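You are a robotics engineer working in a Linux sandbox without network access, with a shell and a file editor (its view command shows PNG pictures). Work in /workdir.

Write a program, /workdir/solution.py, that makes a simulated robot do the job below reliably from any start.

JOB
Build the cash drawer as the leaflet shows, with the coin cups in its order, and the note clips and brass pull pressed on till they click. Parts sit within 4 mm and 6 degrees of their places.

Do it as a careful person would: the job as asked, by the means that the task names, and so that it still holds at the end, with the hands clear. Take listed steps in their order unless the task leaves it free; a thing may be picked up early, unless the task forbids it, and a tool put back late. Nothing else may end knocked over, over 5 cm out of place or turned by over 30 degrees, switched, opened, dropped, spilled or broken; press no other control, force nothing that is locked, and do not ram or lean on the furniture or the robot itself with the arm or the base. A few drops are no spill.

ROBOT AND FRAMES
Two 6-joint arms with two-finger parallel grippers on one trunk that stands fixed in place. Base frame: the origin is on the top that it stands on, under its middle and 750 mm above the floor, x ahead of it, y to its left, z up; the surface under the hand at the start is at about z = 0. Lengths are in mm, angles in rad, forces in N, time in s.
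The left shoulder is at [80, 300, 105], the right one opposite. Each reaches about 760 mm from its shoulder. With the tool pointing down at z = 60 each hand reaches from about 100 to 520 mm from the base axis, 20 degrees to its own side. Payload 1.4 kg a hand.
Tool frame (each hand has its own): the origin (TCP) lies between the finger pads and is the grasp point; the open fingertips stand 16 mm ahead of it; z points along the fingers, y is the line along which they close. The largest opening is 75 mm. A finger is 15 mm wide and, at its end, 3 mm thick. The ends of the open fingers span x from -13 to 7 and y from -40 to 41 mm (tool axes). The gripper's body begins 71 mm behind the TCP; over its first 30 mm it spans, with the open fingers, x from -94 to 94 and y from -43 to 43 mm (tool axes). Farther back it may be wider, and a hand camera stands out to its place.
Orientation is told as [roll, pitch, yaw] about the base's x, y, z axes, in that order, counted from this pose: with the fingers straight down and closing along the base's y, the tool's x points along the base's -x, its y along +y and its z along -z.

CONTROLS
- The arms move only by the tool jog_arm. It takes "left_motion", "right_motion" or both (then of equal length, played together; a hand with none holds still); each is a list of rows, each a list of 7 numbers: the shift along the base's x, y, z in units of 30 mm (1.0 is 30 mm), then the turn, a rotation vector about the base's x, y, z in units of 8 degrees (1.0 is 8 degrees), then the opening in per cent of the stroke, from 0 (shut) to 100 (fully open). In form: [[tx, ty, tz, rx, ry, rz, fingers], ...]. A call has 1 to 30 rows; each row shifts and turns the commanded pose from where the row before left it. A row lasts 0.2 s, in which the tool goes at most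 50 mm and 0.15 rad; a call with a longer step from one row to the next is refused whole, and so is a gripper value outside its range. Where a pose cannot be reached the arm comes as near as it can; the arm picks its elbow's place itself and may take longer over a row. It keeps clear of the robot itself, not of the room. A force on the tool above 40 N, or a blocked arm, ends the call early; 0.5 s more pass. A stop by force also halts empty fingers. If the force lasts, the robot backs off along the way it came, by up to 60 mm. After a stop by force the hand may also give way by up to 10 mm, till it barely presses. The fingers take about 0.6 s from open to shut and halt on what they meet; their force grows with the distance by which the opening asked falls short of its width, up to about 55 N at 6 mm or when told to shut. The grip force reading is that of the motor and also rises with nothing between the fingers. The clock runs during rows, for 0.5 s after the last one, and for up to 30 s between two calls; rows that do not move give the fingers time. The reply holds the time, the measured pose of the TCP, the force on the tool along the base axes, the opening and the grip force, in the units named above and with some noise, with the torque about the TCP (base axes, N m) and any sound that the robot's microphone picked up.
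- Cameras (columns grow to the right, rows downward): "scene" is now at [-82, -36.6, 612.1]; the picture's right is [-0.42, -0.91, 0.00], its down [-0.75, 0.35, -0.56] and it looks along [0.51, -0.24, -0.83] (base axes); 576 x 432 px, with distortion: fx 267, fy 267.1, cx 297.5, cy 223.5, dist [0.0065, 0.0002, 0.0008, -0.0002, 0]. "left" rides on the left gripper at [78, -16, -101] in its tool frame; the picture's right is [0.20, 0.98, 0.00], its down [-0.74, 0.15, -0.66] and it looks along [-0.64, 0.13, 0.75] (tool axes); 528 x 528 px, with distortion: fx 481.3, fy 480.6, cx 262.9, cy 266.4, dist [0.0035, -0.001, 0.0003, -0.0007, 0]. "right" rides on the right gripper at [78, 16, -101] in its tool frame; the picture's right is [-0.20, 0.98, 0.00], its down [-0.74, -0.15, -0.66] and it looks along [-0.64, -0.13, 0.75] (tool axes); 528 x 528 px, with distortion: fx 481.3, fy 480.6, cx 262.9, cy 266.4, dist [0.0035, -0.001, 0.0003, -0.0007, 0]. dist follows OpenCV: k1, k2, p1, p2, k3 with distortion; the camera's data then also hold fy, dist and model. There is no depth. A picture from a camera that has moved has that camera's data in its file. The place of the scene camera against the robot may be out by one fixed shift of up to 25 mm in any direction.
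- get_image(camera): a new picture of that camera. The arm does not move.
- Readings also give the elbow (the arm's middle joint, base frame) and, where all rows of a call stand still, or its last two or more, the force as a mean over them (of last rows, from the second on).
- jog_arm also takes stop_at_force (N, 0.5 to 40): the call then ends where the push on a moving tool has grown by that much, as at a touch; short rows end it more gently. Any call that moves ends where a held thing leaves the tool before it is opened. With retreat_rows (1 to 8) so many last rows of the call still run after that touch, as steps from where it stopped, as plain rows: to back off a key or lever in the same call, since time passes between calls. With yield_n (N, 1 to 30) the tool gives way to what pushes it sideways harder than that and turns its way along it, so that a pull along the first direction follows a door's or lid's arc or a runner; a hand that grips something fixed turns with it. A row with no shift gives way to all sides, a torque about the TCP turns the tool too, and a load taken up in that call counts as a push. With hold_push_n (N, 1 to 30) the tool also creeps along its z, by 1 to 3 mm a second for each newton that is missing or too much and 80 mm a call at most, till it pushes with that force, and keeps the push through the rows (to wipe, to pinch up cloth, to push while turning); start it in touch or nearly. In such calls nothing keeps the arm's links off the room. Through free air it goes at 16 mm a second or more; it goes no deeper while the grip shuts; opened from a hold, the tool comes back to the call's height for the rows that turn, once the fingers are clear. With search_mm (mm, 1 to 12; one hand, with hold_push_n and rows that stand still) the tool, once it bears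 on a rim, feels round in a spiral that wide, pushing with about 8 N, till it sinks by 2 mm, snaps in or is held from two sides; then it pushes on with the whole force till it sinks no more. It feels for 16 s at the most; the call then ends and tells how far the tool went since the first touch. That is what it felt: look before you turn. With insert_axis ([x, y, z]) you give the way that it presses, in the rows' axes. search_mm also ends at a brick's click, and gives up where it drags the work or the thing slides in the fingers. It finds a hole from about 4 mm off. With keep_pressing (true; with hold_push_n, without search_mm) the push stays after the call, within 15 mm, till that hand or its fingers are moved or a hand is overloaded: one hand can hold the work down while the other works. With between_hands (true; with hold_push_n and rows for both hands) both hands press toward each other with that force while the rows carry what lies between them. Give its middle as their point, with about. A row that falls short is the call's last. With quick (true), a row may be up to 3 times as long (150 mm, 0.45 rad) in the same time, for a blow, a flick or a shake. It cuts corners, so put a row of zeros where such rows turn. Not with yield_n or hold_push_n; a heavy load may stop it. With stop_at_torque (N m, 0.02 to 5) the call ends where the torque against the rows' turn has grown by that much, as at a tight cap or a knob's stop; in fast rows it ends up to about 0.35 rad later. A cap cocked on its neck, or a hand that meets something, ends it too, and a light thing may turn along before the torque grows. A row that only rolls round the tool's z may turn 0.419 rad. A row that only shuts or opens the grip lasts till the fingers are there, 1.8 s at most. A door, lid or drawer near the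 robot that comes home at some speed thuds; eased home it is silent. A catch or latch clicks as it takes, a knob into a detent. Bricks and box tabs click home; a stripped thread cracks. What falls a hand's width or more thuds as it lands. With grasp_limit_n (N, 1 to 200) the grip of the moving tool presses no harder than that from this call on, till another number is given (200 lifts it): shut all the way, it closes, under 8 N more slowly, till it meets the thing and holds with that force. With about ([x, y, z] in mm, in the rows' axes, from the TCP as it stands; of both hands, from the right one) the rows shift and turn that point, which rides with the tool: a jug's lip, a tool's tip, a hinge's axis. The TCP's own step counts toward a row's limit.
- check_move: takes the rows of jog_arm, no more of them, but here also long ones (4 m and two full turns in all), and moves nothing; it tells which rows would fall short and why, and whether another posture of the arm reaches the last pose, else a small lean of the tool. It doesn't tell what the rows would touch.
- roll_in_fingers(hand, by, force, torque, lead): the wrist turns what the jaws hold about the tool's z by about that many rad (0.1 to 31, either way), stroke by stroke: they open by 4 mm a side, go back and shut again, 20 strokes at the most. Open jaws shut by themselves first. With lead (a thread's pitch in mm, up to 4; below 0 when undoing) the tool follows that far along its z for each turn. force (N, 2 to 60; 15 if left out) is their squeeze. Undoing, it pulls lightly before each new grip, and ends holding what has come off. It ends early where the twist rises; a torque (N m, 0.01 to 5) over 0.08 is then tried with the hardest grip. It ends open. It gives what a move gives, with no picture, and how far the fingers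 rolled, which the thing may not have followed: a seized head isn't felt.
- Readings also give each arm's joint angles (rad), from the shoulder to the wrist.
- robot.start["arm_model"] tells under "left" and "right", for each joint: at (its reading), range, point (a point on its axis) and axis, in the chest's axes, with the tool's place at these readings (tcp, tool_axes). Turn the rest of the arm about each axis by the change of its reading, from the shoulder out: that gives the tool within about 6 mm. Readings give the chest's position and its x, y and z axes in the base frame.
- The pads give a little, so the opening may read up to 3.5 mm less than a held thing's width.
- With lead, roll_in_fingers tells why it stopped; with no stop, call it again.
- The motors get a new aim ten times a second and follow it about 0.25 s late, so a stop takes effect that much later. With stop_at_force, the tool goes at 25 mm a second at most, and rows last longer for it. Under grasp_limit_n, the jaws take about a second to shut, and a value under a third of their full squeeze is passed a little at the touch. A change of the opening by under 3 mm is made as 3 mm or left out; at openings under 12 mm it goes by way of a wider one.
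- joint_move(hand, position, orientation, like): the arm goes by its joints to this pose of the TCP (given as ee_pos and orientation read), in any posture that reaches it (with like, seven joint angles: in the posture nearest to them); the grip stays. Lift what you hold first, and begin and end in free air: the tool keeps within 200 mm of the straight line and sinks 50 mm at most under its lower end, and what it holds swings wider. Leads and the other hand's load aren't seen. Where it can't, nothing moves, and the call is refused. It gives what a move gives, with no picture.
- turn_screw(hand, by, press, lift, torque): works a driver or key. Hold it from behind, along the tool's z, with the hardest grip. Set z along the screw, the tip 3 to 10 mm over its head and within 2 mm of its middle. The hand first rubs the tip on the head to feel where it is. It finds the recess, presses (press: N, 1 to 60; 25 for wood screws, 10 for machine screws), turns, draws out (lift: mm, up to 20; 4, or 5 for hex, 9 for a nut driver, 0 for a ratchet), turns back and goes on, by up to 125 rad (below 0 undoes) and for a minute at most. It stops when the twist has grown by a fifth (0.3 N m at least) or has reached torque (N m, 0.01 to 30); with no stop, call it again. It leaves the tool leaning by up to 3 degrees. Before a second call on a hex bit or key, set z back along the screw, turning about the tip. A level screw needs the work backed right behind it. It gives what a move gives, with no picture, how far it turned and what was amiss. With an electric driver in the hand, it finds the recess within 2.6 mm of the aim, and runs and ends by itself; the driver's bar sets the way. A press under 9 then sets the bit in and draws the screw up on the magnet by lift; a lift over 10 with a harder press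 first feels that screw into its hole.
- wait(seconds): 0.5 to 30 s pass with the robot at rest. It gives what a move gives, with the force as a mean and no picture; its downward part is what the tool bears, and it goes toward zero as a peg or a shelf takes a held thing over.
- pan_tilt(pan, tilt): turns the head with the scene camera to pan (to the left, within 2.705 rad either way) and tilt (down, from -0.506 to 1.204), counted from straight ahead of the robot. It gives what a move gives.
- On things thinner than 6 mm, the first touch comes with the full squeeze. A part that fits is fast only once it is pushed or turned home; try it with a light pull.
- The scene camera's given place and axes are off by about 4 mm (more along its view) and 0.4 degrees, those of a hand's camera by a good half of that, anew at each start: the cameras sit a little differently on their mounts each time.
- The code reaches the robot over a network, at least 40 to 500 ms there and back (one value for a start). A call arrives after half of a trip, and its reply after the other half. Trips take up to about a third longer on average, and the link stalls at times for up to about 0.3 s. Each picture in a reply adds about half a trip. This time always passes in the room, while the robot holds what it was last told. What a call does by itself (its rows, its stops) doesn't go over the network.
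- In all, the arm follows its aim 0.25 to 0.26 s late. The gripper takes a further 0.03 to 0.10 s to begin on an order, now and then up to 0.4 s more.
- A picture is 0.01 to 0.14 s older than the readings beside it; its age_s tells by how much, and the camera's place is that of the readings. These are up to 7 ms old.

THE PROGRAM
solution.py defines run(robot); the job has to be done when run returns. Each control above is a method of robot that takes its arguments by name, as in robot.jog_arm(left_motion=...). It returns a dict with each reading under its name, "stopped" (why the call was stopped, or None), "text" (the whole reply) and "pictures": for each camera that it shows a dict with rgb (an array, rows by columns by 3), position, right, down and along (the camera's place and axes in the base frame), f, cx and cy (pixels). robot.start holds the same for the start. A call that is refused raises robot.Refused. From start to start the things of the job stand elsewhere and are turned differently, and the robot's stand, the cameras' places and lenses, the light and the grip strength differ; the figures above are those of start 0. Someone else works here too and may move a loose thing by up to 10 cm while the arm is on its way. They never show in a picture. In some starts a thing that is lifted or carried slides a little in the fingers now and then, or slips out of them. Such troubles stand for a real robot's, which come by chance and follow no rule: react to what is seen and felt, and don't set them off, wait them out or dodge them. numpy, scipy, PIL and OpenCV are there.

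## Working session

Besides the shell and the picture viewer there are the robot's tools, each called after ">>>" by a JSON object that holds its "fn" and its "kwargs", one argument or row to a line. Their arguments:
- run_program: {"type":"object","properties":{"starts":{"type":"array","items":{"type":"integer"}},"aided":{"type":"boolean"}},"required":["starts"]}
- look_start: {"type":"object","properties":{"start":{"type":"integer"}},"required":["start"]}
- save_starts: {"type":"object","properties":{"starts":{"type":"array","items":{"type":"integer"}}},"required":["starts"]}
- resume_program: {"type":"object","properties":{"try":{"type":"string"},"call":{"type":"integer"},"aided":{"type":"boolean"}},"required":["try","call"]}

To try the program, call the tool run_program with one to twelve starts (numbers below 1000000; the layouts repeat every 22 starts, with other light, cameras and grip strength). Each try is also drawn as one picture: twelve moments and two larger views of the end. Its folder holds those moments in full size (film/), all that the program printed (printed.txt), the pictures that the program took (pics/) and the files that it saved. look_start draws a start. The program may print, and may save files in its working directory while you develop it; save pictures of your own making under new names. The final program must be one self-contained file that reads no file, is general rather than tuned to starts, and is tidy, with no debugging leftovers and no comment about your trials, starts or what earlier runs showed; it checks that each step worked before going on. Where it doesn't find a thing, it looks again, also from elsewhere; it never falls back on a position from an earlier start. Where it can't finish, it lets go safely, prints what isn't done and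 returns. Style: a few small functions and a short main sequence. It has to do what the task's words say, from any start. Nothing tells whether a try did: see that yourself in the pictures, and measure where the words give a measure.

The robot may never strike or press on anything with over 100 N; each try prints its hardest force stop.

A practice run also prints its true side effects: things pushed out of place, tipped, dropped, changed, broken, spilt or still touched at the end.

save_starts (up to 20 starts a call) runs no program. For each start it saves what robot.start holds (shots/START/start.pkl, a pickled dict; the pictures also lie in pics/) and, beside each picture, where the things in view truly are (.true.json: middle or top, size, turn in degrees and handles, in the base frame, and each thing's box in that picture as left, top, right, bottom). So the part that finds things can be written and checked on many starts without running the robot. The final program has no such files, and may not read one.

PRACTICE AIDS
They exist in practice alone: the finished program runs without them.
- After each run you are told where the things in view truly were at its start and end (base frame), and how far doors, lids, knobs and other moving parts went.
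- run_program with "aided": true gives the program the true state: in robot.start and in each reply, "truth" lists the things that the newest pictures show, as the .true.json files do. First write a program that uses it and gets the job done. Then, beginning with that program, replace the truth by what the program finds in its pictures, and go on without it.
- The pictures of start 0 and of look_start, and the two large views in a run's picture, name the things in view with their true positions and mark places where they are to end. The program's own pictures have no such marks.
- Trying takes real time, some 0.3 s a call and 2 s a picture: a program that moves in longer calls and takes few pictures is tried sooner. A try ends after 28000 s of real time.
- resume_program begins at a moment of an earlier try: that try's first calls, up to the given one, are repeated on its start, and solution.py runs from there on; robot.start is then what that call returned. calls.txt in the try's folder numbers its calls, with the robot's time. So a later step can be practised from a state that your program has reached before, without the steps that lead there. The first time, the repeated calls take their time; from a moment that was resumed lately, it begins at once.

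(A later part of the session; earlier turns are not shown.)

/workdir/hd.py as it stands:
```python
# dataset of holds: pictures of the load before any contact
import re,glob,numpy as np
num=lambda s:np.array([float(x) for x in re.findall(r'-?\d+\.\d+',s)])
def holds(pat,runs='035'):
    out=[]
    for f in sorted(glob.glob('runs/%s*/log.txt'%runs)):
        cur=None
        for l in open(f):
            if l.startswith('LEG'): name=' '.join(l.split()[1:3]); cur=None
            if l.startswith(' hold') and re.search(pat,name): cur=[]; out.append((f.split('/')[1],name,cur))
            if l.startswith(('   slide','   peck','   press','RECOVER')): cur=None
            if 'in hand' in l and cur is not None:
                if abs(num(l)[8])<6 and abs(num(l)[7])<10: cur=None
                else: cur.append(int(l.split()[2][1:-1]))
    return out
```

```bash
cd /workdir; cat dev.py; cat sub.py; cat build.py; cat solution.py; cat lg.sh; cat ms.py; cat z.py; cat st.py; ls runs | tail -30; df -h /workdir
```

```text
"""development wrapper: logging, checkpoints, truth"""
import os
os.environ.setdefault('OPENBLAS_NUM_THREADS','1')
import sys,pickle,time,io,copy,numpy as np,cv2
import sol
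from sol import *
np.set_printoptions(precision=2,suppress=True,linewidth=200)
REG={id(v):k for k,v in vars(sol).items() if k.isupper() and isinstance(v,(Kind,Shape))}
REG.update({id(g):'%s.grasps[%d]'%(k,i) for k,v in vars(sol).items() if k.isupper() and hasattr(v,'grasps') for i,g in enumerate(v.grasps)})
REG.update({id(v.shape):k+'.shape' for k,v in vars(sol).items() if k.isupper() and hasattr(v,'grasps')})
class Proxy:
    def __init__(s,robot,n=0): s._r=robot; s.start=robot.start; s.Refused=robot.Refused; s.n=n; s.truth=robot.start.get('truth'); s.t=0; s.pic=None
    def __getattr__(s,k):
        f=getattr(s._r,k)
        def g(**kw):
            try: r=f(**kw)
            except s.Refused as e: print('   REFUSED',k,s.n,e); s.n+=1; raise
            s.n+=1
            if isinstance(r,dict):
                if r.get('truth'): s.truth=r['truth']
                s.t=r.get('time_s',s.t)
                if k=='get_image': s.pic=r['pictures'][kw['camera']]; s.picn=s.n; s.cam=kw['camera']
                elif k in('jog_arm','joint_move'):
                    extra=[l for l in r['text'].split('\n') if l and not l.startswith(('left_','right_','left j','right j','chest','head','time_s'))]
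                    if extra: print('   [%d] %s'%(s.n,' / '.join(extra)[:300]))
            return r
        return g
View.__getstate__=lambda s:{**vars(s),'maps':{}}
class P(pickle.Pickler):
    def persistent_id(s,o):
        if isinstance(o,Proxy): return 'robot'
        return REG.get(id(o))
def dump(o,f):
    with open(f,'wb') as h: P(h).dump(o)
def load(f,robot=None):
    class U(pickle.Unpickler):
        def persistent_load(s,k): return robot if k=='robot' else eval(k,vars(sol))
    return U(open(f,'rb')).load()
def overlay(view,bodies=None,scale=1):
    im=cv2.resize(view.rgb,None,fx=scale,fy=scale,interpolation=cv2.INTER_CUBIC)
    m=cv2.resize(view.open,None,fx=scale,fy=scale,interpolation=cv2.INTER_NEAREST)==0; im[m]=im[m]//2+[40,0,0]
    bodies=bodies or [n for n,_ in view.scene if isinstance(n,Body) and n.known]
    if bodies:
        o=view.outline(bodies,piece=8)
        for uv,t,w,b in zip(o.pixels,o.along,o.weight,o.body):
            p,q=[tuple(np.round(((uv+k*t*.55+.5)*scale-.5)*16).astype(int)) for k in(-1,1)]
            cv2.line(im,p,q,(0,255,0) if bodies[b].sure else (255,0,255),1,cv2.LINE_AA,4)
    return im if view.size[0]!=view.size[1] else im[::-1,::-1]
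S=SimpleNamespace(world=None,quiet=False)
_fit,_snap=sol.fit,World.snap
def snap(self,arm=None):
    v=_snap(self,arm); r=self.robot
    if isinstance(r,Proxy):
        pic=dict(r.pic); pic['rgb']=cv2.imencode('.png',pic['rgb'])[1]; v.n=r.n
        keep,self.overview=self.overview,None; dump((self,arm,pic),'v%04d.pkl'%r.n); self.overview=keep
    return v
def fit(view,bodies,*a,**k):
    t=time.time(); before=view.camera.pose; loc={b:b.local for b in bodies}; out=_fit(view,bodies,*a,**k)
    d=to_twist(inv(before)@view.camera.pose); n=getattr(view,'n',0)
    def moved(b):
        e=to_twist(inv(loc[b])@b.local); return '' if norm(e[:3])<.5 and norm(e[3:])<.01 else ' d%.1f/%.1f'%(norm(e[:3]),np.degrees(norm(e[3:])))
    if not S.quiet: print('  fit %d cam %.1fmm %.2fdeg %.1fs '%(n,norm(d[:3]),np.degrees(norm(d[3:])),time.time()-t)+', '.join('%s %.2f/%d%s'%(b.name[:7],s,w,moved(b)) for b,(s,w) in out.items() if w>1))
    if n and S.quiet!=2: cv2.imwrite('o%04d.jpg'%n,overlay(view)[...,::-1],[1,92])
    return out
sol.fit=fit; World.snap=snap
def replay(f):
    """world and view as they were when the picture was taken"""
    class R:
        def get_image(s,camera): return {'pictures':{camera:pic}}
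    w,arm,pic=load(f,R()); pic['rgb']=cv2.imdecode(pic['rgb'],1)
    return w,arm,_snap(w,arm)
def checkpoint(w,tag,extra=None):
    dump((w,extra),'ck%04d.pkl'%w.robot.n); print('CHECKPOINT',tag,w.robot.n,'t=%.0f'%w.robot.t)
def resume(robot,run,n):
    w,e=load('/workdir/runs/%s/ck%04d.pkl'%(run,n),Proxy(robot,n)); S.world=w
    return w,e
def show(T):
    return '(%.1f %.1f %.1f | %.2f %.2f %.2f)'%(*T[:3,3],*Rotation.from_matrix(T[:3,:3]).as_euler('xyz',degrees=True))
def calib(a):
    x=a.kalman.x; print(' ',a.side,'b',x[a.shift],'d',np.degrees(x[a.offset]),'k',x[a.scale]*100,'mount',x[a.camera.slots]*[1,1,1,57,57,57])
def truth_pose(t):
    T=pose(*t['centre'],yaw=t['yaw']+90); n=t['name']
    if 'cup' in n: return T@pose(z=-27)
    if 'clip' in n: return T@pose(39,0,17.5)
    if 'pull' in n: return T@pose(6.2,0,7)
    if 'divider' in n: return T@pose(yaw=-90)
    return T
def seed(w,things):
    """places from the truth"""
    by=lambda k:[t for t in things if k in t['name']]
    d=min(by('divider'),key=lambda t:t['centre'][0])['centre']; cx,cy=d[0]+69,d[1]+345
    w.jig.lay(pose(cx,cy),[.01,.01,.01,0,0,0]); w.case.lay(pose(cx,cy),[.1,.1,.01,0,0,.02],w.jig); w.rack.lay(pose(cx+21,cy-345),[3,3,.01,0,0,.5]); w.holder.lay(pose(cx+127,cy+315),[3,3,.01,0,0,.5])
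    w.leaflet.lay(pose(cx+180,cy-240),[1,1,0,0,0,1])
    for b,t in zip(w.boards,by('back')+by('rail')+by('divider')+by('front')):
        b.lay(truth_pose(t),[.7,2,.1,.1,1,.3],w.rack if abs(t['centre'][1]-cy+345)<10 and t['centre'][0]>cx-100 else None)
    for b,t in list(zip(w.cups,by('cup')))+list(zip(w.clips,by('clip')))+list(zip([w.pull],by('pull'))):
        T=truth_pose(t)
        if b.kind is CLIP and t['centre'][2]<16: T=pose(*t['centre'],yaw=t['yaw']+90)@pose(roll=90)@pose(39,0,17.5)
        b.lay(T,[4,4,.3,.3,.3,4])
    for b in w.bodies: b.sure=b.known

LOG=[]
_follow=Arm.follow
def follow(a,way,speed=40,force=np.zeros(3),still=1,free=False):
    q0=a.q
    try: out=_follow(a,way,speed,force,still,free)
    except Trouble: print('FOLLOW FAILED from',q0,'to',way[-1],'at',a.q,'cmd',a.command,show(a.pose)); raise
    return out
Arm.follow=follow
def wrap(name,before=None,after=None):
    f=getattr(sol,name)
    def g(*a,**k):
        if before: before(*a,**k)
        out=f(*a,**k)
        if after: after(out,*a,**k)
        return out
    setattr(sol,name,g); globals()[name]=g
def off(w,p): return show(inv(w.case.pose@p.goal)@p.pose) if p.goal is not None else ''
def at(w): return '[%d]'%w.robot.n if isinstance(w.robot,Proxy) else ''
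def timed(name,say):
    f=getattr(sol,name)
    def g(*a,**k):
        t=time.time(); out=f(*a,**k); print(say(out,*a,**k),'%.0fs'%(time.time()-t)); return out
    setattr(sol,name,g); globals()[name]=g
def tilt(T): return np.degrees(np.arccos(np.clip(-T[2,2],-1,1)))
timed('next_leg',lambda l,w,p,aside=False:'LEG %s %s %s grasp %d tilt %.0f skew %d -> %s'%(p.name,'ASIDE'*aside,l.arm.side,[g is l.grasp for g in p.kind.grasps].index(True),tilt(p.pose@l.grasp.pose),[s is l.skew for s in SKEWS].index(True),'PASS '*bool(l.takers)+('home tilt %.0f'%tilt(w.case.pose@p.goal@(l.takers+[l.grasp])[0].pose) if l.place is None else show(l.place))))
wrap('look_at_load',None,lambda o,w,a:print('   in hand',at(w),show(a.load.local@a.grasp.pose),'off',off(w,a.load)))
wrap('hold',lambda a,p,g:print(' hold',at(a),'width',a.width,show(inv(p.pose@g.pose)@a.pose)))
wrap('work_in',None,lambda o,w,a:print('   WORKED to %.1f'%o,at(w),off(w,a.load)))
wrap('step_down',None,lambda o,w,a,s:print('   step',at(w),s,'top %.1f'%o[2],off(w,a.load),'F %.0f %.0f %.0f'%tuple(a.force)))
wrap('slide',None,lambda o,w,a,s:print('   slide',at(w),s,'->',offset(w,a.load),'F %.0f %.0f %.0f'%tuple(a.force)))
wrap('find',lambda w,p:print('find',p.name,at(w)),lambda o,w,p:print('FOUND',p.name,at(w),show(p.pose)))
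wrap('calibrate',None,lambda o,w,a:calib(a))
wrap('locate',lambda w,p:print('locate',p.name,at(w)),lambda o,w,p:print('LOCATED',p.name,at(w),show(p.pose)))
wrap('confirm',None,lambda o,w,p:o or print(' NOT CONFIRMED',p.name,at(w)))
wrap('examine',lambda w,p,x,e:print(' examine',x,at(w)))
import traceback
wrap('recover',lambda w,p:(isinstance(sys.exc_info()[1],(Trouble,type(None))) or traceback.print_exc(file=sys.stdout),print('RECOVER',at(w),[(a.side,a.width,bool(a.load)) for a in w.arms]),dump((w,None),'tr%04d.pkl'%w.robot.n)))
wrap('pass_over',lambda w,a,o:print('PASS',at(w)),lambda r,w,a,o:print('PASSED',at(w),a.q,a.other.q))
timed('meeting',lambda q,w,a,g:'  meeting grasp %d %s'%([x is g for x in a.load.kind.grasps].index(True),q))
wrap('read_leaflet',None,lambda o,w:(setattr(w,'read',True),print('LEAFLET',[c.colour for c in w.cups],at(w))))
wrap('has_moved',None,lambda o,w,v,p:o and print('HAS MOVED',p.name,at(w)))
wrap('get_ready',None,lambda o,w:checkpoint(w,'ready'))
wrap('advance',None,lambda o,w,p:p.fitted and checkpoint(w,'FITTED '+p.name))
wrap('fit_in',lambda w,a:setattr(S,'p',a.load),lambda o,w,a:print(' PLACED',at(w),S.p.sure,S.p.clicked,off(w,S.p),'%.1f'%norm(astray(w,S.p)).max()))
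_wp=sol.weigh_poses
def weigh_poses(w,v,p,*a):
    q=S.quiet; S.quiet=2
    try: tr=_wp(w,v,p,*a)
    finally: S.quiet=q
    if tr and not q:
        second=max([x.score for x in tr if apart(p,x.pose,tr[0].pose)>10],default=0)
        print('  weigh %d %.2f/%d score %d rival %d'%(getattr(v,'n',0),tr[0].share,tr[0].weight,tr[0].score,second),show(tr[0].pose),'' if looks_right(w,v,p,tr[0].pose) else 'COLOUR')
    return tr
sol.weigh_poses=weigh_poses
_tp=sol.try_pose
def try_pose(*a,**k):
    q=S.quiet; S.quiet=2
    try: return _tp(*a,**k)
    finally: S.quiet=q
sol.try_pose=try_pose
_push=Arm.push
def push(a,force=0):
    _push(a,force)
    if force: print('   press',at(a),force,off(S.world,a.load) if a.load else show(a.pose),'F',a.force)
Arm.push=push
_travel=World.travel
def travel(w,a,goal,**k):
    try: return _travel(w,a,goal,**k)
    except Trouble as e:
        print('TRAVEL FAILED',e,at(w),a.side,a.q,show(a.pose),'->',goal,show(a.forward(goal)),'room',w.room(a,np.array([a.q,goal])))
        if isinstance(w.robot,Proxy): dump((w,a,goal),'travel%d.pkl'%w.robot.n)
        raise
World.travel=travel
_init=World.__init__
def init(w,r): _init(w,r); S.world=w
World.__init__=init
def main(robot):
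    import traceback
    out=sys.stdout; sys.stdout=open('log.txt','w',buffering=1); t0=time.time()
    try:
        if os.path.exists('/workdir/from.txt'):
            r,f=open('/workdir/from.txt').read().split(); robot=Proxy(robot,int(f[2:])); w,_=load('/workdir/runs/%s/%s.pkl'%(r,f),robot); S.world=w
            sol.World=lambda r:w; sol.get_ready=lambda w:0
            if f[:2]=='tr': recover(w,[p for p in w.parts if not p.fitted][0])
            if hasattr(w,'read'): sol.read_leaflet=lambda w:0
        else: robot=Proxy(robot)
        if os.path.exists('/workdir/hook.py'): exec(open('/workdir/hook.py').read(),globals())
        sol.run(robot)
    except Exception: traceback.print_exc(file=sys.stdout)
    print('END t=%.0f calls=%d real=%.0f cpu=%.0f'%(robot.t,robot.n,time.time()-t0,time.process_time()))
    sys.stdout=out; print(''.join(open('log.txt').readlines()[-2:]))
def sub(f,a,b):
    s=open(f).read(); assert s.count(a)>=1,(f,a); open(f,'w').write(s.replace(a,b,1))
def cut(f,a,b,new):
    s=open(f).read(); i=s.index(a); j=s.index(b,i+1) if b else len(s); open(f,'w').write(s[:i]+new+s[j:])
import glob,sys
src=''.join(open(f).read() for f in sorted(glob.glob('/workdir/src/*.py')))
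open('/workdir/sol.py','w').write(src)
if len(sys.argv)>1: open('/workdir/solution.py','w').write(src)
import sys; sys.path.insert(0,'/workdir')
from dev import main as run
# usage: lg.sh RUN [pattern-to-drop]
grep -v "^  fit\|^$\|^locate\|   in hand\|\] aim \|   press \|^ hold\|CHECKPOINT\|${2:-zzzz}" runs/$1/log.txt | cut -c1-${3:-150}
import sys,cv2,numpy as np
run=sys.argv[1]; ns=sys.argv[2:]; ims=[]
for n in ns:
    im=cv2.imread('runs/%s/o%04d.jpg'%(run,int(n)))
    if im is None: print('no',n); continue
    im=cv2.copyMakeBorder(im,0,528-im.shape[0],0,576-im.shape[1],0); cv2.putText(im,n,(3,16),0,.6,(0,255,255),2); ims.append(im)
c=min(3,len(ims)); ims+=[ims[0]*0]*(-len(ims)%c)
cv2.imwrite('tmp/a.png',cv2.vconcat([cv2.hconcat(ims[i:i+c]) for i in range(0,len(ims),c)]))
# zoomed raw | overlay of a saved view: z.py RUN n x0 y0 size [n x0 y0 size ...]
from dev import *
S.quiet=2
run=sys.argv[1]; a=list(map(int,sys.argv[2:])); cols=[]
for n,x,y,s in zip(*[iter(a)]*4):
    w,arm,v=replay('runs/%s/v%04d.pkl'%(run,n)); k=max(1,round(560/s))
    w.orient(v)
    raw=cv2.resize(v.rgb,None,fx=k,fy=k,interpolation=cv2.INTER_CUBIC)[::-1,::-1]; v.open[:]=1; ov=overlay(v,scale=k)
    cols.append(cv2.vconcat([cv2.resize(np.ascontiguousarray(im[y*k:(y+s)*k,x*k:(x+s)*k]),(500,500)) for im in (raw,ov)]))
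cv2.imwrite('tmp/a.png',cv2.hconcat(cols)[...,::-1])
import sys,re,glob
rows=[]
for f in sorted(glob.glob('runs/%s*/log.txt'%sys.argv[1])):
    s=f.split('start')[1].split('/')[0]; name=None; steps=[]
    for l in open(f):
        if l.startswith('LEG'): name=l.split()[1:3]; name='cup' if 'cup' in name else ' '.join(name)[:7]; arm=('L' if ' left ' in l else 'R')+l.split('home tilt')[-1].split()[0][:2]; steps=[]
        m=re.match(r'   step \[(\d+)\] \[.*?\] top (\S+) \((\S+) (\S+) (\S+) \| (\S+) (\S+) (\S+)\)',l)
        if m: steps.append([float(x) for x in m.groups()])
        if l.startswith(('   slide','   peck')): steps.append(None)
        if 'WORKED' in l:
            out='';n=0;last=None
            for k,st in enumerate(steps):
                if st is None:
                    if not n: out+=' B%.0f(%.1f,%.1f)'%(last[1],last[2],last[3]); h=last[1]
                    n+=1
                else:
                    if n and st[1]<h-3: out+='x%d>(%.1f,%.1f)'%(n,st[2],st[3]); n=0
                    last=st
            if n: out+='x%d FAIL'%n
            rows.append((name,s,arm,out,last)); steps=[]
for name in sorted({r[0] for r in rows}):
    rs=[r for r in rows if r[0]==name]; ok=[r for r in rs if not r[3]]
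    print(name,len(rs),'direct',len(ok),' '.join('%.1f,%.1f/%.0f'%(r[4][2],r[4][3],r[4][1]) for r in ok[:int(sys.argv[2]) if len(sys.argv)>2 else 12]))
    for r in rs:
        if r[3]: print('   ',r[1],r[2],'[%d]'%r[4][0],r[3],'end %.1f,%.1f/%.0f'%(r[4][2],r[4][3],r[4][1]))
027_start3
027_start5
027_start6
028_start5
029_start3
029_start5
030_start1
030_start11
030_start14
030_start18
030_start2
030_start3
030_start6
030_start8
031_start5
032_start5
033_start18
034_start18
035_start23
035_start24
035_start25
035_start28
035_start30
035_start33
035_start34
035_start36
035_start4
035_start40
036_start3
037_start3
Filesystem      Size  Used Avail Use% Mounted on
/dev/vda        252G   12G   70G  15% /
```

```bash
cd /workdir; python st.py 035 20; python st.py 030 20
```

```text
back bo 11 direct 8 0.3,0.5/0 0.4,0.2/0 0.3,0.2/1 0.7,-0.4/-0 0.5,0.1/0 0.7,-0.1/0 0.2,0.2/0 0.5,0.2/0
    25 R16 [189]  B53(0.3,-1.4)x20 FAIL end 7.9,-3.2/53
    25 R16 [267]  B43(0.6,1.0)x1>(1.1,1.3) B21(1.1,2.5)x1>(1.4,2.1) B12(1.2,3.7)x1>(1.3,2.3) B8(1.1,3.4)x11>(2.0,4.8) end 1.7,4.7/5
    30 R0 [155]  B6(0.5,0.6)x1>(0.5,-0.2) end 0.5,0.2/-1
brass p 7 direct 6 -0.5,0.5/2 -0.8,0.6/3 -0.5,-0.6/3 -0.3,-0.1/3 -0.4,-0.7/3 -0.8,0.8/3
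    24 R0 [1248]  B17(0.4,0.3)x8>(-1.9,3.9) B5(-1.0,3.8)x20 FAIL end -1.1,7.0/5
cross r 11 direct 8 0.4,0.9/2 -0.1,0.3/-3 0.9,1.8/-2 0.2,0.6/-2 0.2,-0.1/-0 0.3,0.1/1 1.0,0.7/3 0.5,0.4/-1
    25 R8 [328]  B42(-0.7,-1.0)x9 FAIL end 1.6,-5.7/47
    25 R8 [401]  B46(-0.3,-2.8)x1>(-0.2,-2.8) B42(-0.1,-2.6)x6 FAIL end 0.5,-6.9/45
    34 R8 [210]  B38(1.0,2.9)x5>(0.1,-2.5) B7(0.0,-2.9)x3>(-0.0,-2.9) end 0.1,-2.7/5
cup 42 direct 38 1.2,1.0/1 0.2,-0.6/-1 0.6,-0.0/-1 -0.8,-0.3/-0 0.6,-0.6/1 0.0,0.4/-1 0.2,0.7/-0 0.3,-0.4/0 0.9,-0.8/1 0.5,1.5/-1 -0.1,1.2/0 0.4,1.0/-1 1.2,1.0/-1 -0.0,-0.5/-0 -0.9,0.7/-0 0.2,-0.1/0 0.6,1.6/-1 0.6,-0.9/-0 -0.3,-1.0/-0 0.7,1.3/-1
    23 R8 [660]  B35(-0.9,-0.0)x1>(3.0,-2.0) end 1.0,-1.2/1
    23 R8 [967]  B30(0.5,2.0)x9>(-2.6,-0.9) end -0.7,-0.9/-0
    28 R0 [778]  B34(1.3,-2.1)x6>(2.3,5.1) B30(2.4,3.5)x2>(2.0,5.0) end 1.5,3.9/-1
    30 R0 [846]  B34(1.3,-1.4)x3>(-1.4,0.1) end -0.6,1.2/-1
divider 33 direct 5 0.6,0.0/1 2.3,1.1/3 1.9,0.7/1 1.8,0.3/3 1.8,0.2/2
    23 R0 [380]  B16(-2.2,-0.6)x20 FAIL end -2.1,-0.2/17
    23 R0 [414]  B52(2.0,1.6)x2>(0.8,1.1) end 2.4,0.8/2
    23 R0 [506]  B15(-1.4,-0.1)x11>(2.5,0.6) end 2.4,0.8/5
    24 R0 [375]  B16(-2.2,-0.1)x20>(1.6,-1.2) B6(1.9,-0.7)x1 FAIL end 1.6,-0.6/3
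    24 R0 [500]  B17(-0.6,0.2)x20 FAIL end 1.4,-0.4/15
    28 R0 [322]  B15(-1.4,-0.4)x20 FAIL end -1.3,-0.2/16
    28 R0 [437]  B16(-0.4,0.5)x20 FAIL end -1.1,-0.4/16
    28 R0 [461]  B51(1.0,1.9)x1>(2.8,-0.9) end 2.8,-0.2/-1
    28 R0 [590]  B16(-0.6,0.3)x20 FAIL end -0.9,-0.2/16
    30 R0 [328]  B16(-1.1,0.4)x20 FAIL end -1.4,-0.3/16
    30 R0 [448]  B16(-0.9,0.2)x20 FAIL end -1.7,-0.4/17
    30 R0 [485]  B46(2.1,0.8)x1>(2.3,0.1) B35(3.4,0.9)x1>(3.1,0.4) B14(3.2,0.2)x1>(3.0,0.3) end 2.7,0.5/2
    30 R0 [613]  B15(-1.2,0.0)x20 FAIL end -1.9,-0.4/16
    33 R0 [324]  B16(-2.0,-0.3)x11>(2.4,-0.0) end 2.2,-0.0/0
    34 R0 [339]  B15(-1.7,-0.0)x20 FAIL end -1.3,0.1/16
    34 R0 [468]  B52(0.8,1.1)x2>(-1.1,1.0) B15(-0.7,1.0)x20 FAIL end -2.1,1.2/16
    34 R0 [608]  B58(3.4,0.7)x1>(3.4,-0.1) B46(3.2,0.1)x1>(3.1,0.3) B26(3.1,-0.1)x1>(2.7,0.9) B16(2.7,1.2)x2>(2.8,0.6) B10(3.0,0.7)x20 FAIL end 10.5,4.8/78
    34 R0 [856]  B57(3.6,-0.3)x13>(-5.6,7.7) B33(-7.0,8.0)x14>(-18.2,-1.3) B17(-19.7,-1.0)x20 FAIL end -19.3,0.6/19
    34 R0 [968]  B18(-3.7,1.0)x20 FAIL end -1.1,1.2/21
    34 R0 [1090]  B20(-5.7,0.2)x20 FAIL end -2.8,0.9/20
    36 R0 [333]  B17(-2.4,-0.6)x20 FAIL end -3.5,-1.2/18
    36 R0 [371]  B50(2.7,0.1)x1>(2.9,-0.1) B36(2.5,-0.2)x1>(2.2,-0.3) B27(2.1,-0.4)x1>(1.5,-0.3) end 1.9,-0.4/4
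    36 R0 [461]  B17(-2.3,-0.7)x10>(2.1,-0.2) B10(1.9,0.0)x1>(1.8,0.1) end 1.9,-0.2/4
    4 R8 [322]  B16(-0.2,-0.1)x20 FAIL end -0.4,0.2/16
    4 R8 [437]  B17(-0.4,0.5)x20 FAIL end -2.0,0.1/17
    4 R8 [555]  B16(-2.4,0.7)x20>(2.9,-0.2) end 3.0,-0.2/1
    4 R0 [686]  B16(-1.5,-0.1)x20 FAIL end -1.2,-0.3/17
    40 R0 [358]  B18(-2.7,-0.5)x17>(1.6,0.5) B11(1.6,0.6)x1>(1.7,0.7) end 1.6,1.1/4
note cl 21 direct 15 2.2,-0.3/1 1.8,0.2/1 0.9,-0.5/-0 0.1,0.4/1 0.1,0.5/2 2.1,0.4/1 0.6,0.3/1 1.0,-0.1/-0 -0.0,-0.6/0 1.4,-0.0/1 0.6,-0.2/-1 1.1,-0.7/0 1.9,-0.4/-0 1.2,0.1/1 -0.6,-0.4/2
    23 L8 [1163]  B7(-0.0,-0.4)x2>(-11.8,-0.5) end -12.2,-0.3/-3
    24 L40 [924]  B10(2.0,-3.9)x1>(0.4,0.0) end 0.4,-0.0/2
    24 R8 [1059]  B8(-0.0,0.1)x7>(2.4,-0.3) end 2.6,-0.1/-1
    28 L0 [1083]  B9(-1.3,-1.1)x1>(1.9,-0.3) end 0.8,-0.1/1
    36 R16 [1101]  B9(0.5,0.8)x1>(1.2,-0.3) end 1.7,-1.1/0
    4 L16 [1108]  B9(0.1,0.7)x1>(2.5,-0.2) end 2.7,-0.2/-0
oak fro 7 direct 4 -1.2,0.2/3 -0.1,0.7/3 -0.3,1.0/3 -0.6,0.5/4
    23 R16 [573]  B56(-0.3,0.0)x5>(-0.4,-0.0) end -0.1,0.3/3
    33 R16 [371]  B23(-1.1,1.0)x1>(-0.8,0.9) B9(-0.8,1.0)x1>(-0.6,1.0) end -0.6,1.0/2
    36 R8 [519]  B56(-0.1,1.1)x2>(-2.3,0.7) B51(-2.5,0.6)x1>(-1.1,0.7) B29(-1.3,1.4)x1>(-0.7,1.5) B18(-0.4,1.5)x1>(-0.3,1.2) end -0.3,1.2/3
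```

```bash
cd /workdir; cat x17.py
```

```text
from dev import *
from hd import *
S.quiet=2
for run,name,ns in holds(sys.argv[1]):
    base=None; line=''
    for n in ns[:6]:
        w,arm,v=replay('runs/%s/v%04d.pkl'%(run,n)); p=arm.load; k=w.kalman
        if base is None: base=cur=p.local; cov=k.cov[p.slots,p.slots].copy()
        w.orient(v)
        p.put(cur,cov,arm); x,c=k.x.copy(),k.cov.copy(); res=[]
        for s in .3,4:
            k.x,k.cov=x.copy(),c.copy(); p.doubt(spread([s,0,s,.1,s,.1],inv(cur)))
            sh,wt=fit(v,[p],0)[p]; res.append((sh,p.local,k.cov[p.slots,p.slots].copy()))
        a=apart(p,res[0][1],res[1][1]); take=res[1][0]>res[0][0]+.02
        _,cur,cov=res[int(take)]
        d=to_twist(cur@inv(base))
        line+=' |%4.1f%5.1f%5.1f %2d%+3d %3.1f%s'%(d[0],d[2],np.degrees(d[4]),res[0][0]*100,round((res[1][0]-res[0][0])*100),a,' *'[int(take)])
    if ns: print('%2s'%run[9:],name[:5],'%2d'%[g is arm.grasp for g in p.kind.grasps].index(True),line,flush=True)
```

```bash
cd /workdir; grep -n "slipped" runs/0[23]*/log.txt | head -30; sh lg.sh 035_start40 "   slide\|   step" | sed -n 1,60p
```

```text
  right b [-11.41   3.59  -1.95] d [-0.93 -0.43 -0.48 -2.62 -1.1   1.64] k [-0.25  0.69  0.07 -0.76  0.39 -0.08] mount [-0.37  1.93  1.47  0.27  0.01 
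  left b [20.05  3.77  5.27] d [0.45 0.04 1.79 2.88 2.43 4.89] k [ 0.05  1.23 -0.59 -0.13  0.38  0.13] mount [-0.03  0.15 -0.35 -0.3   0.05  0.  ]
 NOT CONFIRMED note clip [54]
 NOT CONFIRMED note clip [58]
 NOT CONFIRMED note clip [62]
find red cup [62]
 examine [341.96 -11.98  15.  ] [67]
  weigh 69 0.80/121 score 134 rival 113 (341.1 -10.2 -0.6 | -0.02 -1.31 -3.24) 
FOUND red cup [69] (340.4 -10.1 -0.1 | -0.01 -0.41 -3.18)
find green cup [69]
 examine [ 180.58 -322.41   15.  ] [73]
  weigh 76 0.77/60 score 96 rival 85 (158.8 -308.9 -1.7 | 0.03 -0.02 -36.15) 
  weigh 78 0.75/64 score 105 rival 84 (162.2 -307.9 -0.8 | -1.70 -0.49 -36.87) 
FOUND green cup [78] (162.3 -306.6 -0.1 | -0.30 -0.05 -36.77)
find blue cup [78]
 examine [262.8    7.79  15.  ] [83]
  weigh 85 0.74/113 score 117 rival 99 (258.9 9.1 1.7 | -0.64 -1.27 -91.29) 
FOUND blue cup [85] (259.4 9.5 0.2 | -0.17 -0.33 -91.06)
find yellow cup [85]
 examine [178.02 169.51  15.  ] [89]
  weigh 91 0.79/120 score 113 rival 92 (154.4 171.3 2.6 | 1.62 1.49 -2.75) 
FOUND yellow cup [91] (156.9 170.6 0.1 | 0.41 0.29 -2.96)
find black cup [91]
 examine [98.78 45.04 15.  ] [95]
  weigh 98 0.77/119 score 106 rival 86 (93.9 47.0 2.1 | -0.97 -0.54 -75.82) 
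FOUND black cup [98] (94.1 48.1 0.2 | -0.25 -0.06 -75.67)
find white cup [98]
 examine [325.59 111.75  15.  ] [103]
  weigh 105 0.76/124 score 107 rival 81 (312.6 108.0 -1.9 | 0.92 -0.95 41.46) 
FOUND white cup [105] (313.5 107.6 -0.2 | 0.18 -0.47 41.49)
find note clip [105]
 examine [428.01 101.98  34.  ] [105]
  weigh 107 0.81/49 score 36 rival 28 (463.2 180.3 48.3 | -6.08 1.04 51.95) 
  weigh 109 0.84/56 score 42 rival 19 (463.7 179.6 50.4 | -5.12 -0.01 52.10) 
FOUND note clip [109] (463.7 179.6 50.4 | -5.12 -0.01 52.10)
find note clip [109]
 examine [428.11 151.95  34.  ] [109]
  weigh 111 0.67/51 score 23 rival 22 (443.9 71.4 13.3 | -90.06 -3.05 55.80) 
  weigh 113 0.67/41 score 13 rival 12 (444.4 72.1 12.6 | 93.23 1.57 -120.86) 
  weigh 115 0.85/37 score 22 rival 8 (438.4 69.8 11.7 | -90.25 -0.02 2.01) 
  weigh 117 0.83/55 score 31 rival 17 (439.3 70.5 12.3 | -90.31 -0.35 2.21) 
FOUND note clip [117] (439.0 70.1 12.8 | -90.07 0.01 2.31)
find note clip [117]
 examine [427.98  52.25  34.  ] [117]
  weigh 119 0.56/64 score 5 rival 0 (464.2 56.2 52.2 | -0.27 -0.70 -0.65) COLOUR
  weigh 121 0.48/52 score 0 rival -3 (466.0 57.1 59.9 | -6.70 -6.54 -0.16) COLOUR
 examine [ 91.1  -85.98  15.  ] [125]
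  weigh 127 0.75/44 score 22 rival 6 (105.2 -88.9 13.5 | -88.46 0.32 80.74) 
  weigh 129 0.81/61 score 34 rival 13 (104.2 -87.7 14.5 | -89.46 -0.67 79.88) 
FOUND note clip [129] (103.7 -88.0 12.9 | -89.97 -0.05 80.19)
HAS MOVED brass pull [133]
LOCATED brass pull [137] (417.3 -5.0 30.2 | -0.10 0.37 -0.21)
LEG back board  right grasp 27 tilt 8 skew 0 -> home tilt 8 1s
   WORKED to 0.1 [177] (0.5 0.2 -0.1 | -0.11 -0.19 -0.17)
 PLACED [182] True False (0.8 0.4 0.3 | -0.04 -0.00 -0.18) 1.3
HAS MOVED brass pull [186]
LOCATED brass pull [190] (417.4 -5.0 30.1 | -0.03 0.37 -0.20)
LEG cross rail  right grasp 21 tilt 0 skew 0 -> home tilt 0 1s
   WORKED to -0.6 [227] (0.5 0.4 -2.6 | -0.83 -0.17 0.37)
 PLACED [232] True False (0.2 0.8 -0.4 | -0.28 0.03 -0.20) 1.6
```

```bash
cd /workdir; for s in 23 24 25 34 36 40 28 30 33 4; do echo == $s; grep -h "^[a-z ]*: \|^Stopped" runs/035_start$s/log.txt | sort | uniq -c | sort -rn | head -12; tail -1 runs/035_start$s/log.txt; done
```

```text
== 23
     14 note clip: no grasp gets at it
      3 green cup: the hand does not get to it
      2 green cup: the left arm was held back
      1 note clip: the hands cannot meet
      1 green cup: the right arm was held back
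      1 Stopped: the note clip cannot be fitted
END t=2592 calls=1273 real=3667 cpu=487
== 24
      1 note clip: the left arm was held back
      1 note clip: it does not show in the hand
END t=2878 calls=1271 real=4360 cpu=410
== 25
     20 cross rail: the right arm was held back
      2 cross rail: it does not go in
      1 Stopped: the cross rail cannot be fitted
END t=1760 calls=753 real=1776 cpu=188
== 34
     27 divider: it is nowhere to be seen
      5 divider: no grasp gets at it
      2 divider: it does not go in
      1 divider: the right arm was held back
      1 Stopped: the divider cannot be fitted
END t=10702 calls=3681 real=12217 cpu=2560
== 36
      2 note clip: the hands cannot meet
      2 note clip: it does not show in the hand
END t=2624 calls=1188 real=3531 cpu=435
== 40
     36 divider: it is nowhere to be seen
      1 divider: the right arm was stopped: stopped in row 4 (right hand): the held thing left the tool; the commanded pose is now the measured one
      1 divider: the fingers shut to 0.0 mm
      1 Stopped: the divider cannot be fitted
END t=13673 calls=4294 real=13714 cpu=3552
== 28
END t=2097 calls=1133 real=3168 cpu=307
== 30
END t=2181 calls=1129 real=3216 cpu=293
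== 33
END t=1541 calls=802 real=1970 cpu=245
== 4
      1 green cup: the fingers shut to 44.1 mm
END t=2467 calls=1219 real=3713 cpu=303
```

```bash
cd /workdir; grep -n -B14 -A22 "held thing left" runs/035_start40/log.txt | cut -c1-220 | head -90; grep -n "held thing left" runs/*/log.txt | cut -c1-200
```

```text
417-  fit 370 cam 1.8mm 0.32deg 0.3s jig 0.79/20, case 0.83/42, clip ho 0.82/63, back bo 0.83/9, red cup 0.68/112, note cl 0.84/1, note cl 0.77/50
418-  fit 370 cam 0.1mm 0.02deg 0.0s brass p 0.83/55
419-  fit 372 cam 1.8mm 0.15deg 0.3s jig 0.79/24, case 0.77/22, clip ho 0.79/62, red cup 0.81/103, blue cu 0.70/12, white c 0.36/2, note cl 0.85/22, note cl 0.81/50
420-  fit 372 cam 0.2mm 0.04deg 0.0s brass p 0.86/46
421-LOCATED brass pull [372] (417.5 -5.2 30.1 | 0.04 0.33 -0.17)
422-LEG divider  right grasp 12 tilt 1 skew 0 -> home tilt 0 0s
423-  fit 377 cam 0.8mm 0.22deg 0.1s rack 0.73/78
424-  fit 377 cam 0.3mm 0.05deg 0.0s divider 0.81/102
425-  fit 379 cam 0.3mm 0.08deg 0.0s rack 0.75/71
426-  fit 379 cam 0.2mm 0.03deg 0.0s divider 0.83/119
427- hold [383] width 5.4 (1.3 -0.7 0.4 | 0.06 0.19 -0.07)
428-  fit 385 cam 0.5mm 0.15deg 0.2s rack 0.74/63
429-  fit 385 cam 0.0mm 0.00deg 0.1s divider 0.79/56 d0.9/1.1
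430-   in hand [385] (-1.9 -0.0 -0.1 | -0.05 -1.31 -0.03) off (-62.9 -299.9 23.3 | -0.97 -0.81 -89.95)
431:   [386] stopped in row 4 (right hand): the held thing left the tool; the commanded pose is now the measured one
432-FOLLOW FAILED from [-0.9   0.38  1.61  1.23  1.6   0.64] to [0.14 0.18 1.64 1.4  1.59 0.1 ] at [-0.9   0.34  1.41  1.43  1.59  0.63] cmd [-0.9   0.34  1.41  1.43  1.59  0.63] (272.8 -541.9 127.5 | 179.35 0.90 90.10)
433:TRAVEL FAILED the right arm was stopped: stopped in row 4 (right hand): the held thing left the tool; the commanded pose is now the measured one [386] right [-0.9   0.34  1.41  1.43  1.59  0.63] (272.8 -541.9 127.5 |
434:divider: the right arm was stopped: stopped in row 4 (right hand): the held thing left the tool; the commanded pose is now the measured one
435-RECOVER [386] [('left', 75.0, False), ('right', 0.0, True)]
436-FOLLOW FAILED from [-0.9   0.34  1.41  1.43  1.59  0.63] to [-0.9   0.34  1.41  1.43  1.59  0.63] at [-0.9   0.34  1.41  1.43  1.59  0.63] cmd [-0.9   0.34  1.41  1.43  1.59  0.63] (272.8 -541.6 127.3 | 179.41 0.90 9
437-locate divider [391]
438-  fit 393 cam 0.9mm 0.33deg 0.2s rack 0.79/100, oak fro 0.78/24
439-  fit 393 cam 0.0mm 0.00deg 0.2s divider 0.36/73
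440-  fit 393 cam 0.0mm 0.00deg 0.1s divider 0.40/57
441-  fit 393 cam 0.0mm 0.00deg 0.1s divider 0.36/74
442-  fit 395 cam 0.4mm 0.24deg 0.2s rack 0.84/67, oak fro 0.78/64
443-  fit 395 cam 0.0mm 0.00deg 0.2s divider 0.47/94
444-  fit 395 cam 0.0mm 0.00deg 0.1s divider 0.44/95
445-  fit 395 cam 0.0mm 0.00deg 0.1s divider 0.45/97
446- NOT CONFIRMED divider [395]
447-find divider [395]
448- examine [ 272.92 -559.87   45.  ] [395]
449-  fit 397 cam 1.0mm 0.32deg 0.2s rack 0.76/137, oak fro 0.68/32
450-  weigh 397 0.58/43 score 71 rival 71 (345.6 -805.6 28.7 | -0.23 -3.06 -173.61) 
451-  fit 399 cam 0.0mm 0.00deg 0.0s 
452-  weigh 399 0.56/83 score 15 rival 14 (359.6 -876.0 17.5 | -58.49 2.52 -1.35) 
453-  fit 401 cam 0.0mm 0.00deg 0.0s 
454-  weigh 401 0.69/93 score 28 rival 23 (355.6 -883.6 23.6 | -100.76 -10.20 168.19) 
455-  fit 403 cam 0.0mm 0.00deg 0.1s 
456-  weigh 403 0.67/61 score 27 rival 15 (349.4 -744.0 27.5 | 0.27 -4.49 -175.96) 
runs/035_start36/log.txt:890:   [821] stopped in row 11 (left hand): the held thing left the tool; the commanded pose is now the measured one
runs/035_start36/log.txt:892:TRAVEL FAILED the left arm was stopped: stopped in row 11 (left hand): the held thing left the tool; the commanded pose is now the measured one [821] left [ 0.71  0.09  1.
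runs/035_start40/log.txt:431:   [386] stopped in row 4 (right hand): the held thing left the tool; the commanded pose is now the measured one
runs/035_start40/log.txt:433:TRAVEL FAILED the right arm was stopped: stopped in row 4 (right hand): the held thing left the tool; the commanded pose is now the measured one [386] right [-0.9   0.34  
runs/035_start40/log.txt:434:divider: the right arm was stopped: stopped in row 4 (right hand): the held thing left the tool; the commanded pose is now the measured one
```

```bash
cd /workdir; grep -n -B14 -A8 "does not show in the hand" runs/035_start36/log.txt runs/035_start24/log.txt | cut -c14-220 | head -120
```

```text
t36/log.txt-909-  fit 833 cam 0.1mm 0.00deg 0.1s note cl 0.84/67 d2.0/4.3
t36/log.txt-910-FOUND note clip [833] (312.9 43.4 10.3 | 0.13 25.67 -41.80)
t36/log.txt-911-LOCATED note clip [833] (312.9 43.4 10.3 | 0.13 25.67 -41.80)
t36/log.txt-912-  fit 837 cam 0.0mm 0.00deg 0.2s jig 0.79/10, case 0.81/24, rack 0.75/40, clip ho 0.85/21, back bo 0.82/14, cross r 0.80/2, divider 0.83/6, divider 0.83/5, oak fro 0.86/37, red cup 0.83/3, gr
t36/log.txt-913-LEG note clip  left grasp 22 tilt 15 skew 0 -> PASS home tilt 8 0s
t36/log.txt-914-  fit 840 cam 1.4mm 0.09deg 0.2s clip ho 0.50/5, note cl 0.80/23, note cl 0.71/50 d0.6/0.1, brass p 0.81/34
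t36/log.txt-915-  fit 840 cam 0.5mm 0.08deg 0.1s note cl 0.77/69
t36/log.txt-916-  fit 842 cam 1.0mm 0.17deg 0.1s note cl 0.83/23, note cl 0.69/75, brass p 0.79/33
t36/log.txt-917-  fit 842 cam 0.3mm 0.05deg 0.1s note cl 0.75/73
t36/log.txt-918- hold [847] width 6.7 (1.5 0.5 1.5 | -0.07 -0.02 -0.09)
t36/log.txt-919-  fit 849 cam 0.0mm 0.00deg 0.3s clip ho 0.76/24, note cl 0.74/21, note cl 0.18/80
t36/log.txt-920-  fit 849 cam 0.0mm 0.00deg 0.1s note cl 0.84/6 d1.9/0.7
t36/log.txt-921-  fit 849 cam 0.0mm 0.00deg 0.1s note cl 0.86/6 d1.2/0.5
t36/log.txt-922-  fit 849 cam 0.0mm 0.00deg 0.1s 
t36/log.txt:923:note clip: it does not show in the hand
t36/log.txt-924-RECOVER [849] [('left', 6.7, True), ('right', 75.0, False)]
t36/log.txt-925-  fit 853 cam 1.5mm 0.18deg 0.4s case 0.44/3, clip ho 0.67/9, back bo 0.45/6, divider 0.60/1, divider 0.37/3, oak fro 0.77/32, note cl 0.78/26, note cl 0.40/22
t36/log.txt-926-  fit 853 cam 0.0mm 0.00deg 0.2s note cl 0.38/11
t36/log.txt-927-  fit 853 cam 0.0mm 0.00deg 0.1s note cl 0.43/12
t36/log.txt-928-  fit 853 cam 0.0mm 0.00deg 0.1s note cl 0.40/21
t36/log.txt-929-locate note clip [857]
t36/log.txt-930-  fit 859 cam 1.9mm 0.61deg 0.5s jig 0.83/38, case 0.84/38, clip ho 0.79/30, back bo 0.78/42, cross r 0.76/1, divider 0.83/14, divider 0.74/2, oak fro 0.77/26, yellow  0.59/2, white c 0.73/5,
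t36/log.txt-931-  fit 859 cam 0.0mm 0.00deg 0.2s note cl 0.83/55 d21.9/1.7

t36/log.txt-1012-  weigh 928 0.84/57 score 37 rival 14 (116.8 -84.2 6.9 | 0.43 33.31 162.64) 
t36/log.txt-1013-  fit 928 cam 0.0mm 0.00deg 0.1s note cl 0.84/57
t36/log.txt-1014-FOUND note clip [928] (116.8 -84.2 6.9 | 0.43 33.31 162.64)
t36/log.txt-1015-LOCATED note clip [928] (116.8 -84.2 6.9 | 0.43 33.31 162.64)
t36/log.txt-1016-LEG note clip  left grasp 22 tilt 15 skew 0 -> PASS home tilt 8 0s
t36/log.txt-1017-  fit 933 cam 2.0mm 0.75deg 0.4s case 0.28/2, divider 0.78/4, oak fro 0.60/49, yellow  0.65/2, note cl 0.80/64 d1.4/1.0
t36/log.txt-1018-  fit 933 cam 0.4mm 0.39deg 0.1s note cl 0.77/59
t36/log.txt-1019-  fit 935 cam 0.5mm 0.18deg 0.8s oak fro 0.73/23, note cl 0.75/74
t36/log.txt-1020-  fit 935 cam 0.1mm 0.03deg 0.1s note cl 0.79/70
t36/log.txt-1021- hold [939] width 6.7 (-0.2 -1.5 0.3 | 0.40 0.09 -0.22)
t36/log.txt-1022-  fit 941 cam 0.9mm 0.26deg 0.7s jig 0.72/5, case 0.66/1, oak fro 0.74/50, note cl 0.17/68
t36/log.txt-1023-  fit 941 cam 0.0mm 0.00deg 0.4s note cl 0.85/6 d2.6/1.5
t36/log.txt-1024-  fit 941 cam 0.0mm 0.00deg 0.4s note cl 0.86/6 d1.0/0.6
t36/log.txt-1025-  fit 941 cam 0.0mm 0.00deg 0.2s note cl 0.86/6 d1.2/0.7
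t36/log.txt:1026:note clip: it does not show in the hand
t36/log.txt-1027-RECOVER [941] [('left', 6.7, True), ('right', 75.0, False)]
t36/log.txt-1028-  fit 945 cam 1.4mm 0.45deg 0.4s jig 0.65/17, case 0.52/5, divider 0.56/1
t36/log.txt-1029-  fit 945 cam 0.0mm 0.00deg 0.3s note cl 0.87/6
t36/log.txt-1030-  fit 945 cam 0.0mm 0.00deg 0.1s note cl 0.87/6
t36/log.txt-1031-  fit 945 cam 0.0mm 0.00deg 0.1s note cl 0.87/6 d2.2/1.3
t36/log.txt-1032-locate note clip [949]
t36/log.txt-1033-  fit 951 cam 0.9mm 0.28deg 0.7s jig 0.74/14, case 0.73/28, clip ho 0.66/15, divider 0.76/5, divider 0.74/5, oak fro 0.84/34, red cup 0.78/5, green c 0.74/11, blue cu 0.79/3, yellow  0.81/10
t36/log.txt-1034-  fit 951 cam 0.1mm 0.01deg 0.2s note cl 0.83/66 d27.0/5.4

t24/log.txt-978-  fit 933 cam 0.0mm 0.00deg 0.1s note cl 0.64/59 d1.0/0.0
t24/log.txt-979- PLACED [933] True True (0.7 0.7 0.1 | -0.02 0.02 0.04) 1.0
t24/log.txt-980-CHECKPOINT FITTED note clip 933 t=2129
t24/log.txt-981-  fit 938 cam 0.1mm 0.01deg 0.3s jig 0.82/7, case 0.81/34, rack 0.77/41, clip ho 0.84/27, back bo 0.79/28, divider 0.75/7, divider 0.78/7, oak fro 0.85/49, red cup 0.80/4, green c 0.81/3, blu
t24/log.txt-982-LEG note clip  left grasp 22 tilt 15 skew 0 -> PASS home tilt 0 0s
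t24/log.txt-983-  fit 941 cam 0.6mm 0.24deg 0.3s jig 0.79/40, case 0.69/23, clip ho 0.79/84, back bo 0.56/3
t24/log.txt-984-  fit 941 cam 0.4mm 0.05deg 0.1s note cl 0.78/48
t24/log.txt-985-  fit 943 cam 0.6mm 0.07deg 0.3s jig 0.77/44, case 0.61/8, clip ho 0.80/84
t24/log.txt-986-  fit 943 cam 0.4mm 0.06deg 0.1s note cl 0.78/49
t24/log.txt-987- hold [946] width 6.6 (-0.2 -1.2 0.4 | 0.30 -0.10 0.21)
t24/log.txt-988-  fit 948 cam 1.0mm 0.31deg 0.5s jig 0.77/50, case 0.78/46, clip ho 0.79/46, back bo 0.56/6
t24/log.txt-989-  fit 948 cam 0.0mm 0.00deg 0.3s note cl 0.57/5 d3.3/1.1
t24/log.txt-990-  fit 948 cam 0.0mm 0.00deg 0.4s note cl 0.56/6 d1.3/0.9
t24/log.txt-991-  fit 948 cam 0.0mm 0.00deg 0.1s note cl 0.63/6 d14.0/9.2
t24/log.txt:992:note clip: it does not show in the hand
t24/log.txt-993-RECOVER [948] [('left', 6.8, True), ('right', 75.0, False)]
t24/log.txt-994-  fit 953 cam 0.3mm 0.35deg 0.4s jig 0.71/13, case 0.53/5, clip ho 0.79/23, back bo 0.72/4, note cl 0.71/8, brass p 0.70/63
t24/log.txt-995-  fit 953 cam 0.0mm 0.00deg 0.2s note cl 0.61/6 d0.9/0.6
t24/log.txt-996-  fit 953 cam 0.0mm 0.00deg 0.2s note cl 0.62/6 d5.4/1.0
t24/log.txt-997-  fit 953 cam 0.0mm 0.00deg 0.1s note cl 0.45/4
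t24/log.txt-998-locate note clip [957]
t24/log.txt-999-  fit 959 cam 0.4mm 0.26deg 0.4s jig 0.77/22, case 0.77/38, clip ho 0.75/21, cross r 0.85/2, divider 0.82/6, divider 0.84/5, oak fro 0.77/27, red cup 0.80/3, green c 0.73/8, blue cu 0.74/5, y
t24/log.txt-1000-  fit 959 cam 0.0mm 0.00deg 0.4s note cl 0.37/64
```

```bash
cd /workdir; for s in 23 24 28 30 33 36 4 40; do awk -v s=$s '/^LEG/{leg=$0} /WORKED/{w=$0} /PLACED/{if (leg ~ /divider/) print s, substr(leg,13,26), "|", w, "|", $0}' runs/035_start$s/log.txt | cut -c1-220; done
```

```text
23  right grasp 12 tilt 0 ske |    WORKED to 2.1 [414] (2.4 0.8 0.9 | -0.64 -0.69 0.12) |  PLACED [419] True False (0.6 0.4 -0.4 | 0.07 0.16 -0.12) 0.9
23  right grasp 12 tilt 1 ske |    WORKED to 4.6 [506] (2.4 0.8 2.8 | 0.11 -1.06 0.01) |  PLACED [511] True False (0.8 0.8 -0.8 | -0.01 0.01 -0.29) 1.8
24  right grasp 12 tilt 0 ske |    WORKED to 3.2 [375] (1.6 -0.6 2.3 | -0.21 -0.58 0.23) |  PLACED [380] True False (1.1 -0.9 -0.9 | -0.24 0.10 -0.08) 1.9
24  right grasp 12 tilt 0 ske |    WORKED to 1.4 [523] (0.6 0.0 -0.0 | 0.19 -0.86 -0.07) |  PLACED [528] True False (0.4 0.1 -0.4 | 0.01 0.08 -0.31) 0.8
28  right grasp 12 tilt 0 ske |    WORKED to -0.9 [461] (2.8 -0.2 -1.2 | 0.19 -0.19 0.02) |  PLACED [466] True False (1.2 -0.0 -0.2 | -0.01 0.03 0.05) 1.2
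28  right grasp 12 tilt 0 ske |    WORKED to 2.8 [618] (2.3 1.1 -0.3 | 0.14 -1.81 0.06) |  PLACED [623] True False (0.6 1.0 -0.8 | 0.05 0.14 -0.10) 1.5
30  right grasp 12 tilt 0 ske |    WORKED to 2.0 [485] (2.7 0.5 1.4 | -0.24 0.35 0.22) |  PLACED [490] True False (0.9 0.5 -0.4 | 0.01 0.23 -0.00) 1.4
30  right grasp 12 tilt 0 ske |    WORKED to 1.4 [637] (1.9 0.7 -0.8 | 0.02 -1.33 0.08) |  PLACED [642] True False (1.7 0.9 -0.2 | -0.07 0.02 0.08) 2.0
33  right grasp 12 tilt 0 ske |    WORKED to 2.7 [238] (1.8 0.3 -0.0 | 0.28 -1.60 0.19) |  PLACED [243] True False (2.3 0.6 -0.3 | -0.01 0.03 -0.07) 2.4
33  right grasp 12 tilt 0 ske |    WORKED to 0.1 [324] (2.2 -0.0 -1.1 | 0.11 -0.70 -0.06) |  PLACED [329] True False (0.6 0.4 -0.3 | -0.16 0.06 -0.23) 1.0
36  right grasp 12 tilt 0 ske |    WORKED to 3.9 [371] (1.9 -0.4 3.8 | -0.39 0.08 -0.02) |  PLACED [376] True False (1.0 -0.7 -0.8 | -0.11 0.06 -0.33) 1.8
36  right grasp 12 tilt 0 ske |    WORKED to 4.0 [461] (1.9 -0.2 2.0 | -0.16 -1.15 0.01) |  PLACED [466] True False (3.2 -0.0 -0.5 | -0.07 0.00 -0.37) 3.3
4  right grasp 8 tilt 8 skew |    WORKED to 0.6 [555] (3.0 -0.2 -0.7 | 0.08 -0.78 0.20) |  PLACED [560] True False (1.6 0.1 -0.1 | -0.12 0.03 0.08) 1.6
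4  right grasp 12 tilt 0 ske |    WORKED to 2.1 [711] (1.8 0.2 0.5 | 0.48 -0.93 0.16) |  PLACED [716] True False (1.7 0.4 -0.2 | -0.20 0.03 0.21) 1.9
40  right grasp 12 tilt 0 ske |    WORKED to 4.0 [358] (1.6 1.1 3.8 | -0.42 0.10 0.08) |  PLACED [363] True False (0.5 0.5 -0.7 | 0.15 0.09 -0.01) 1.1
```

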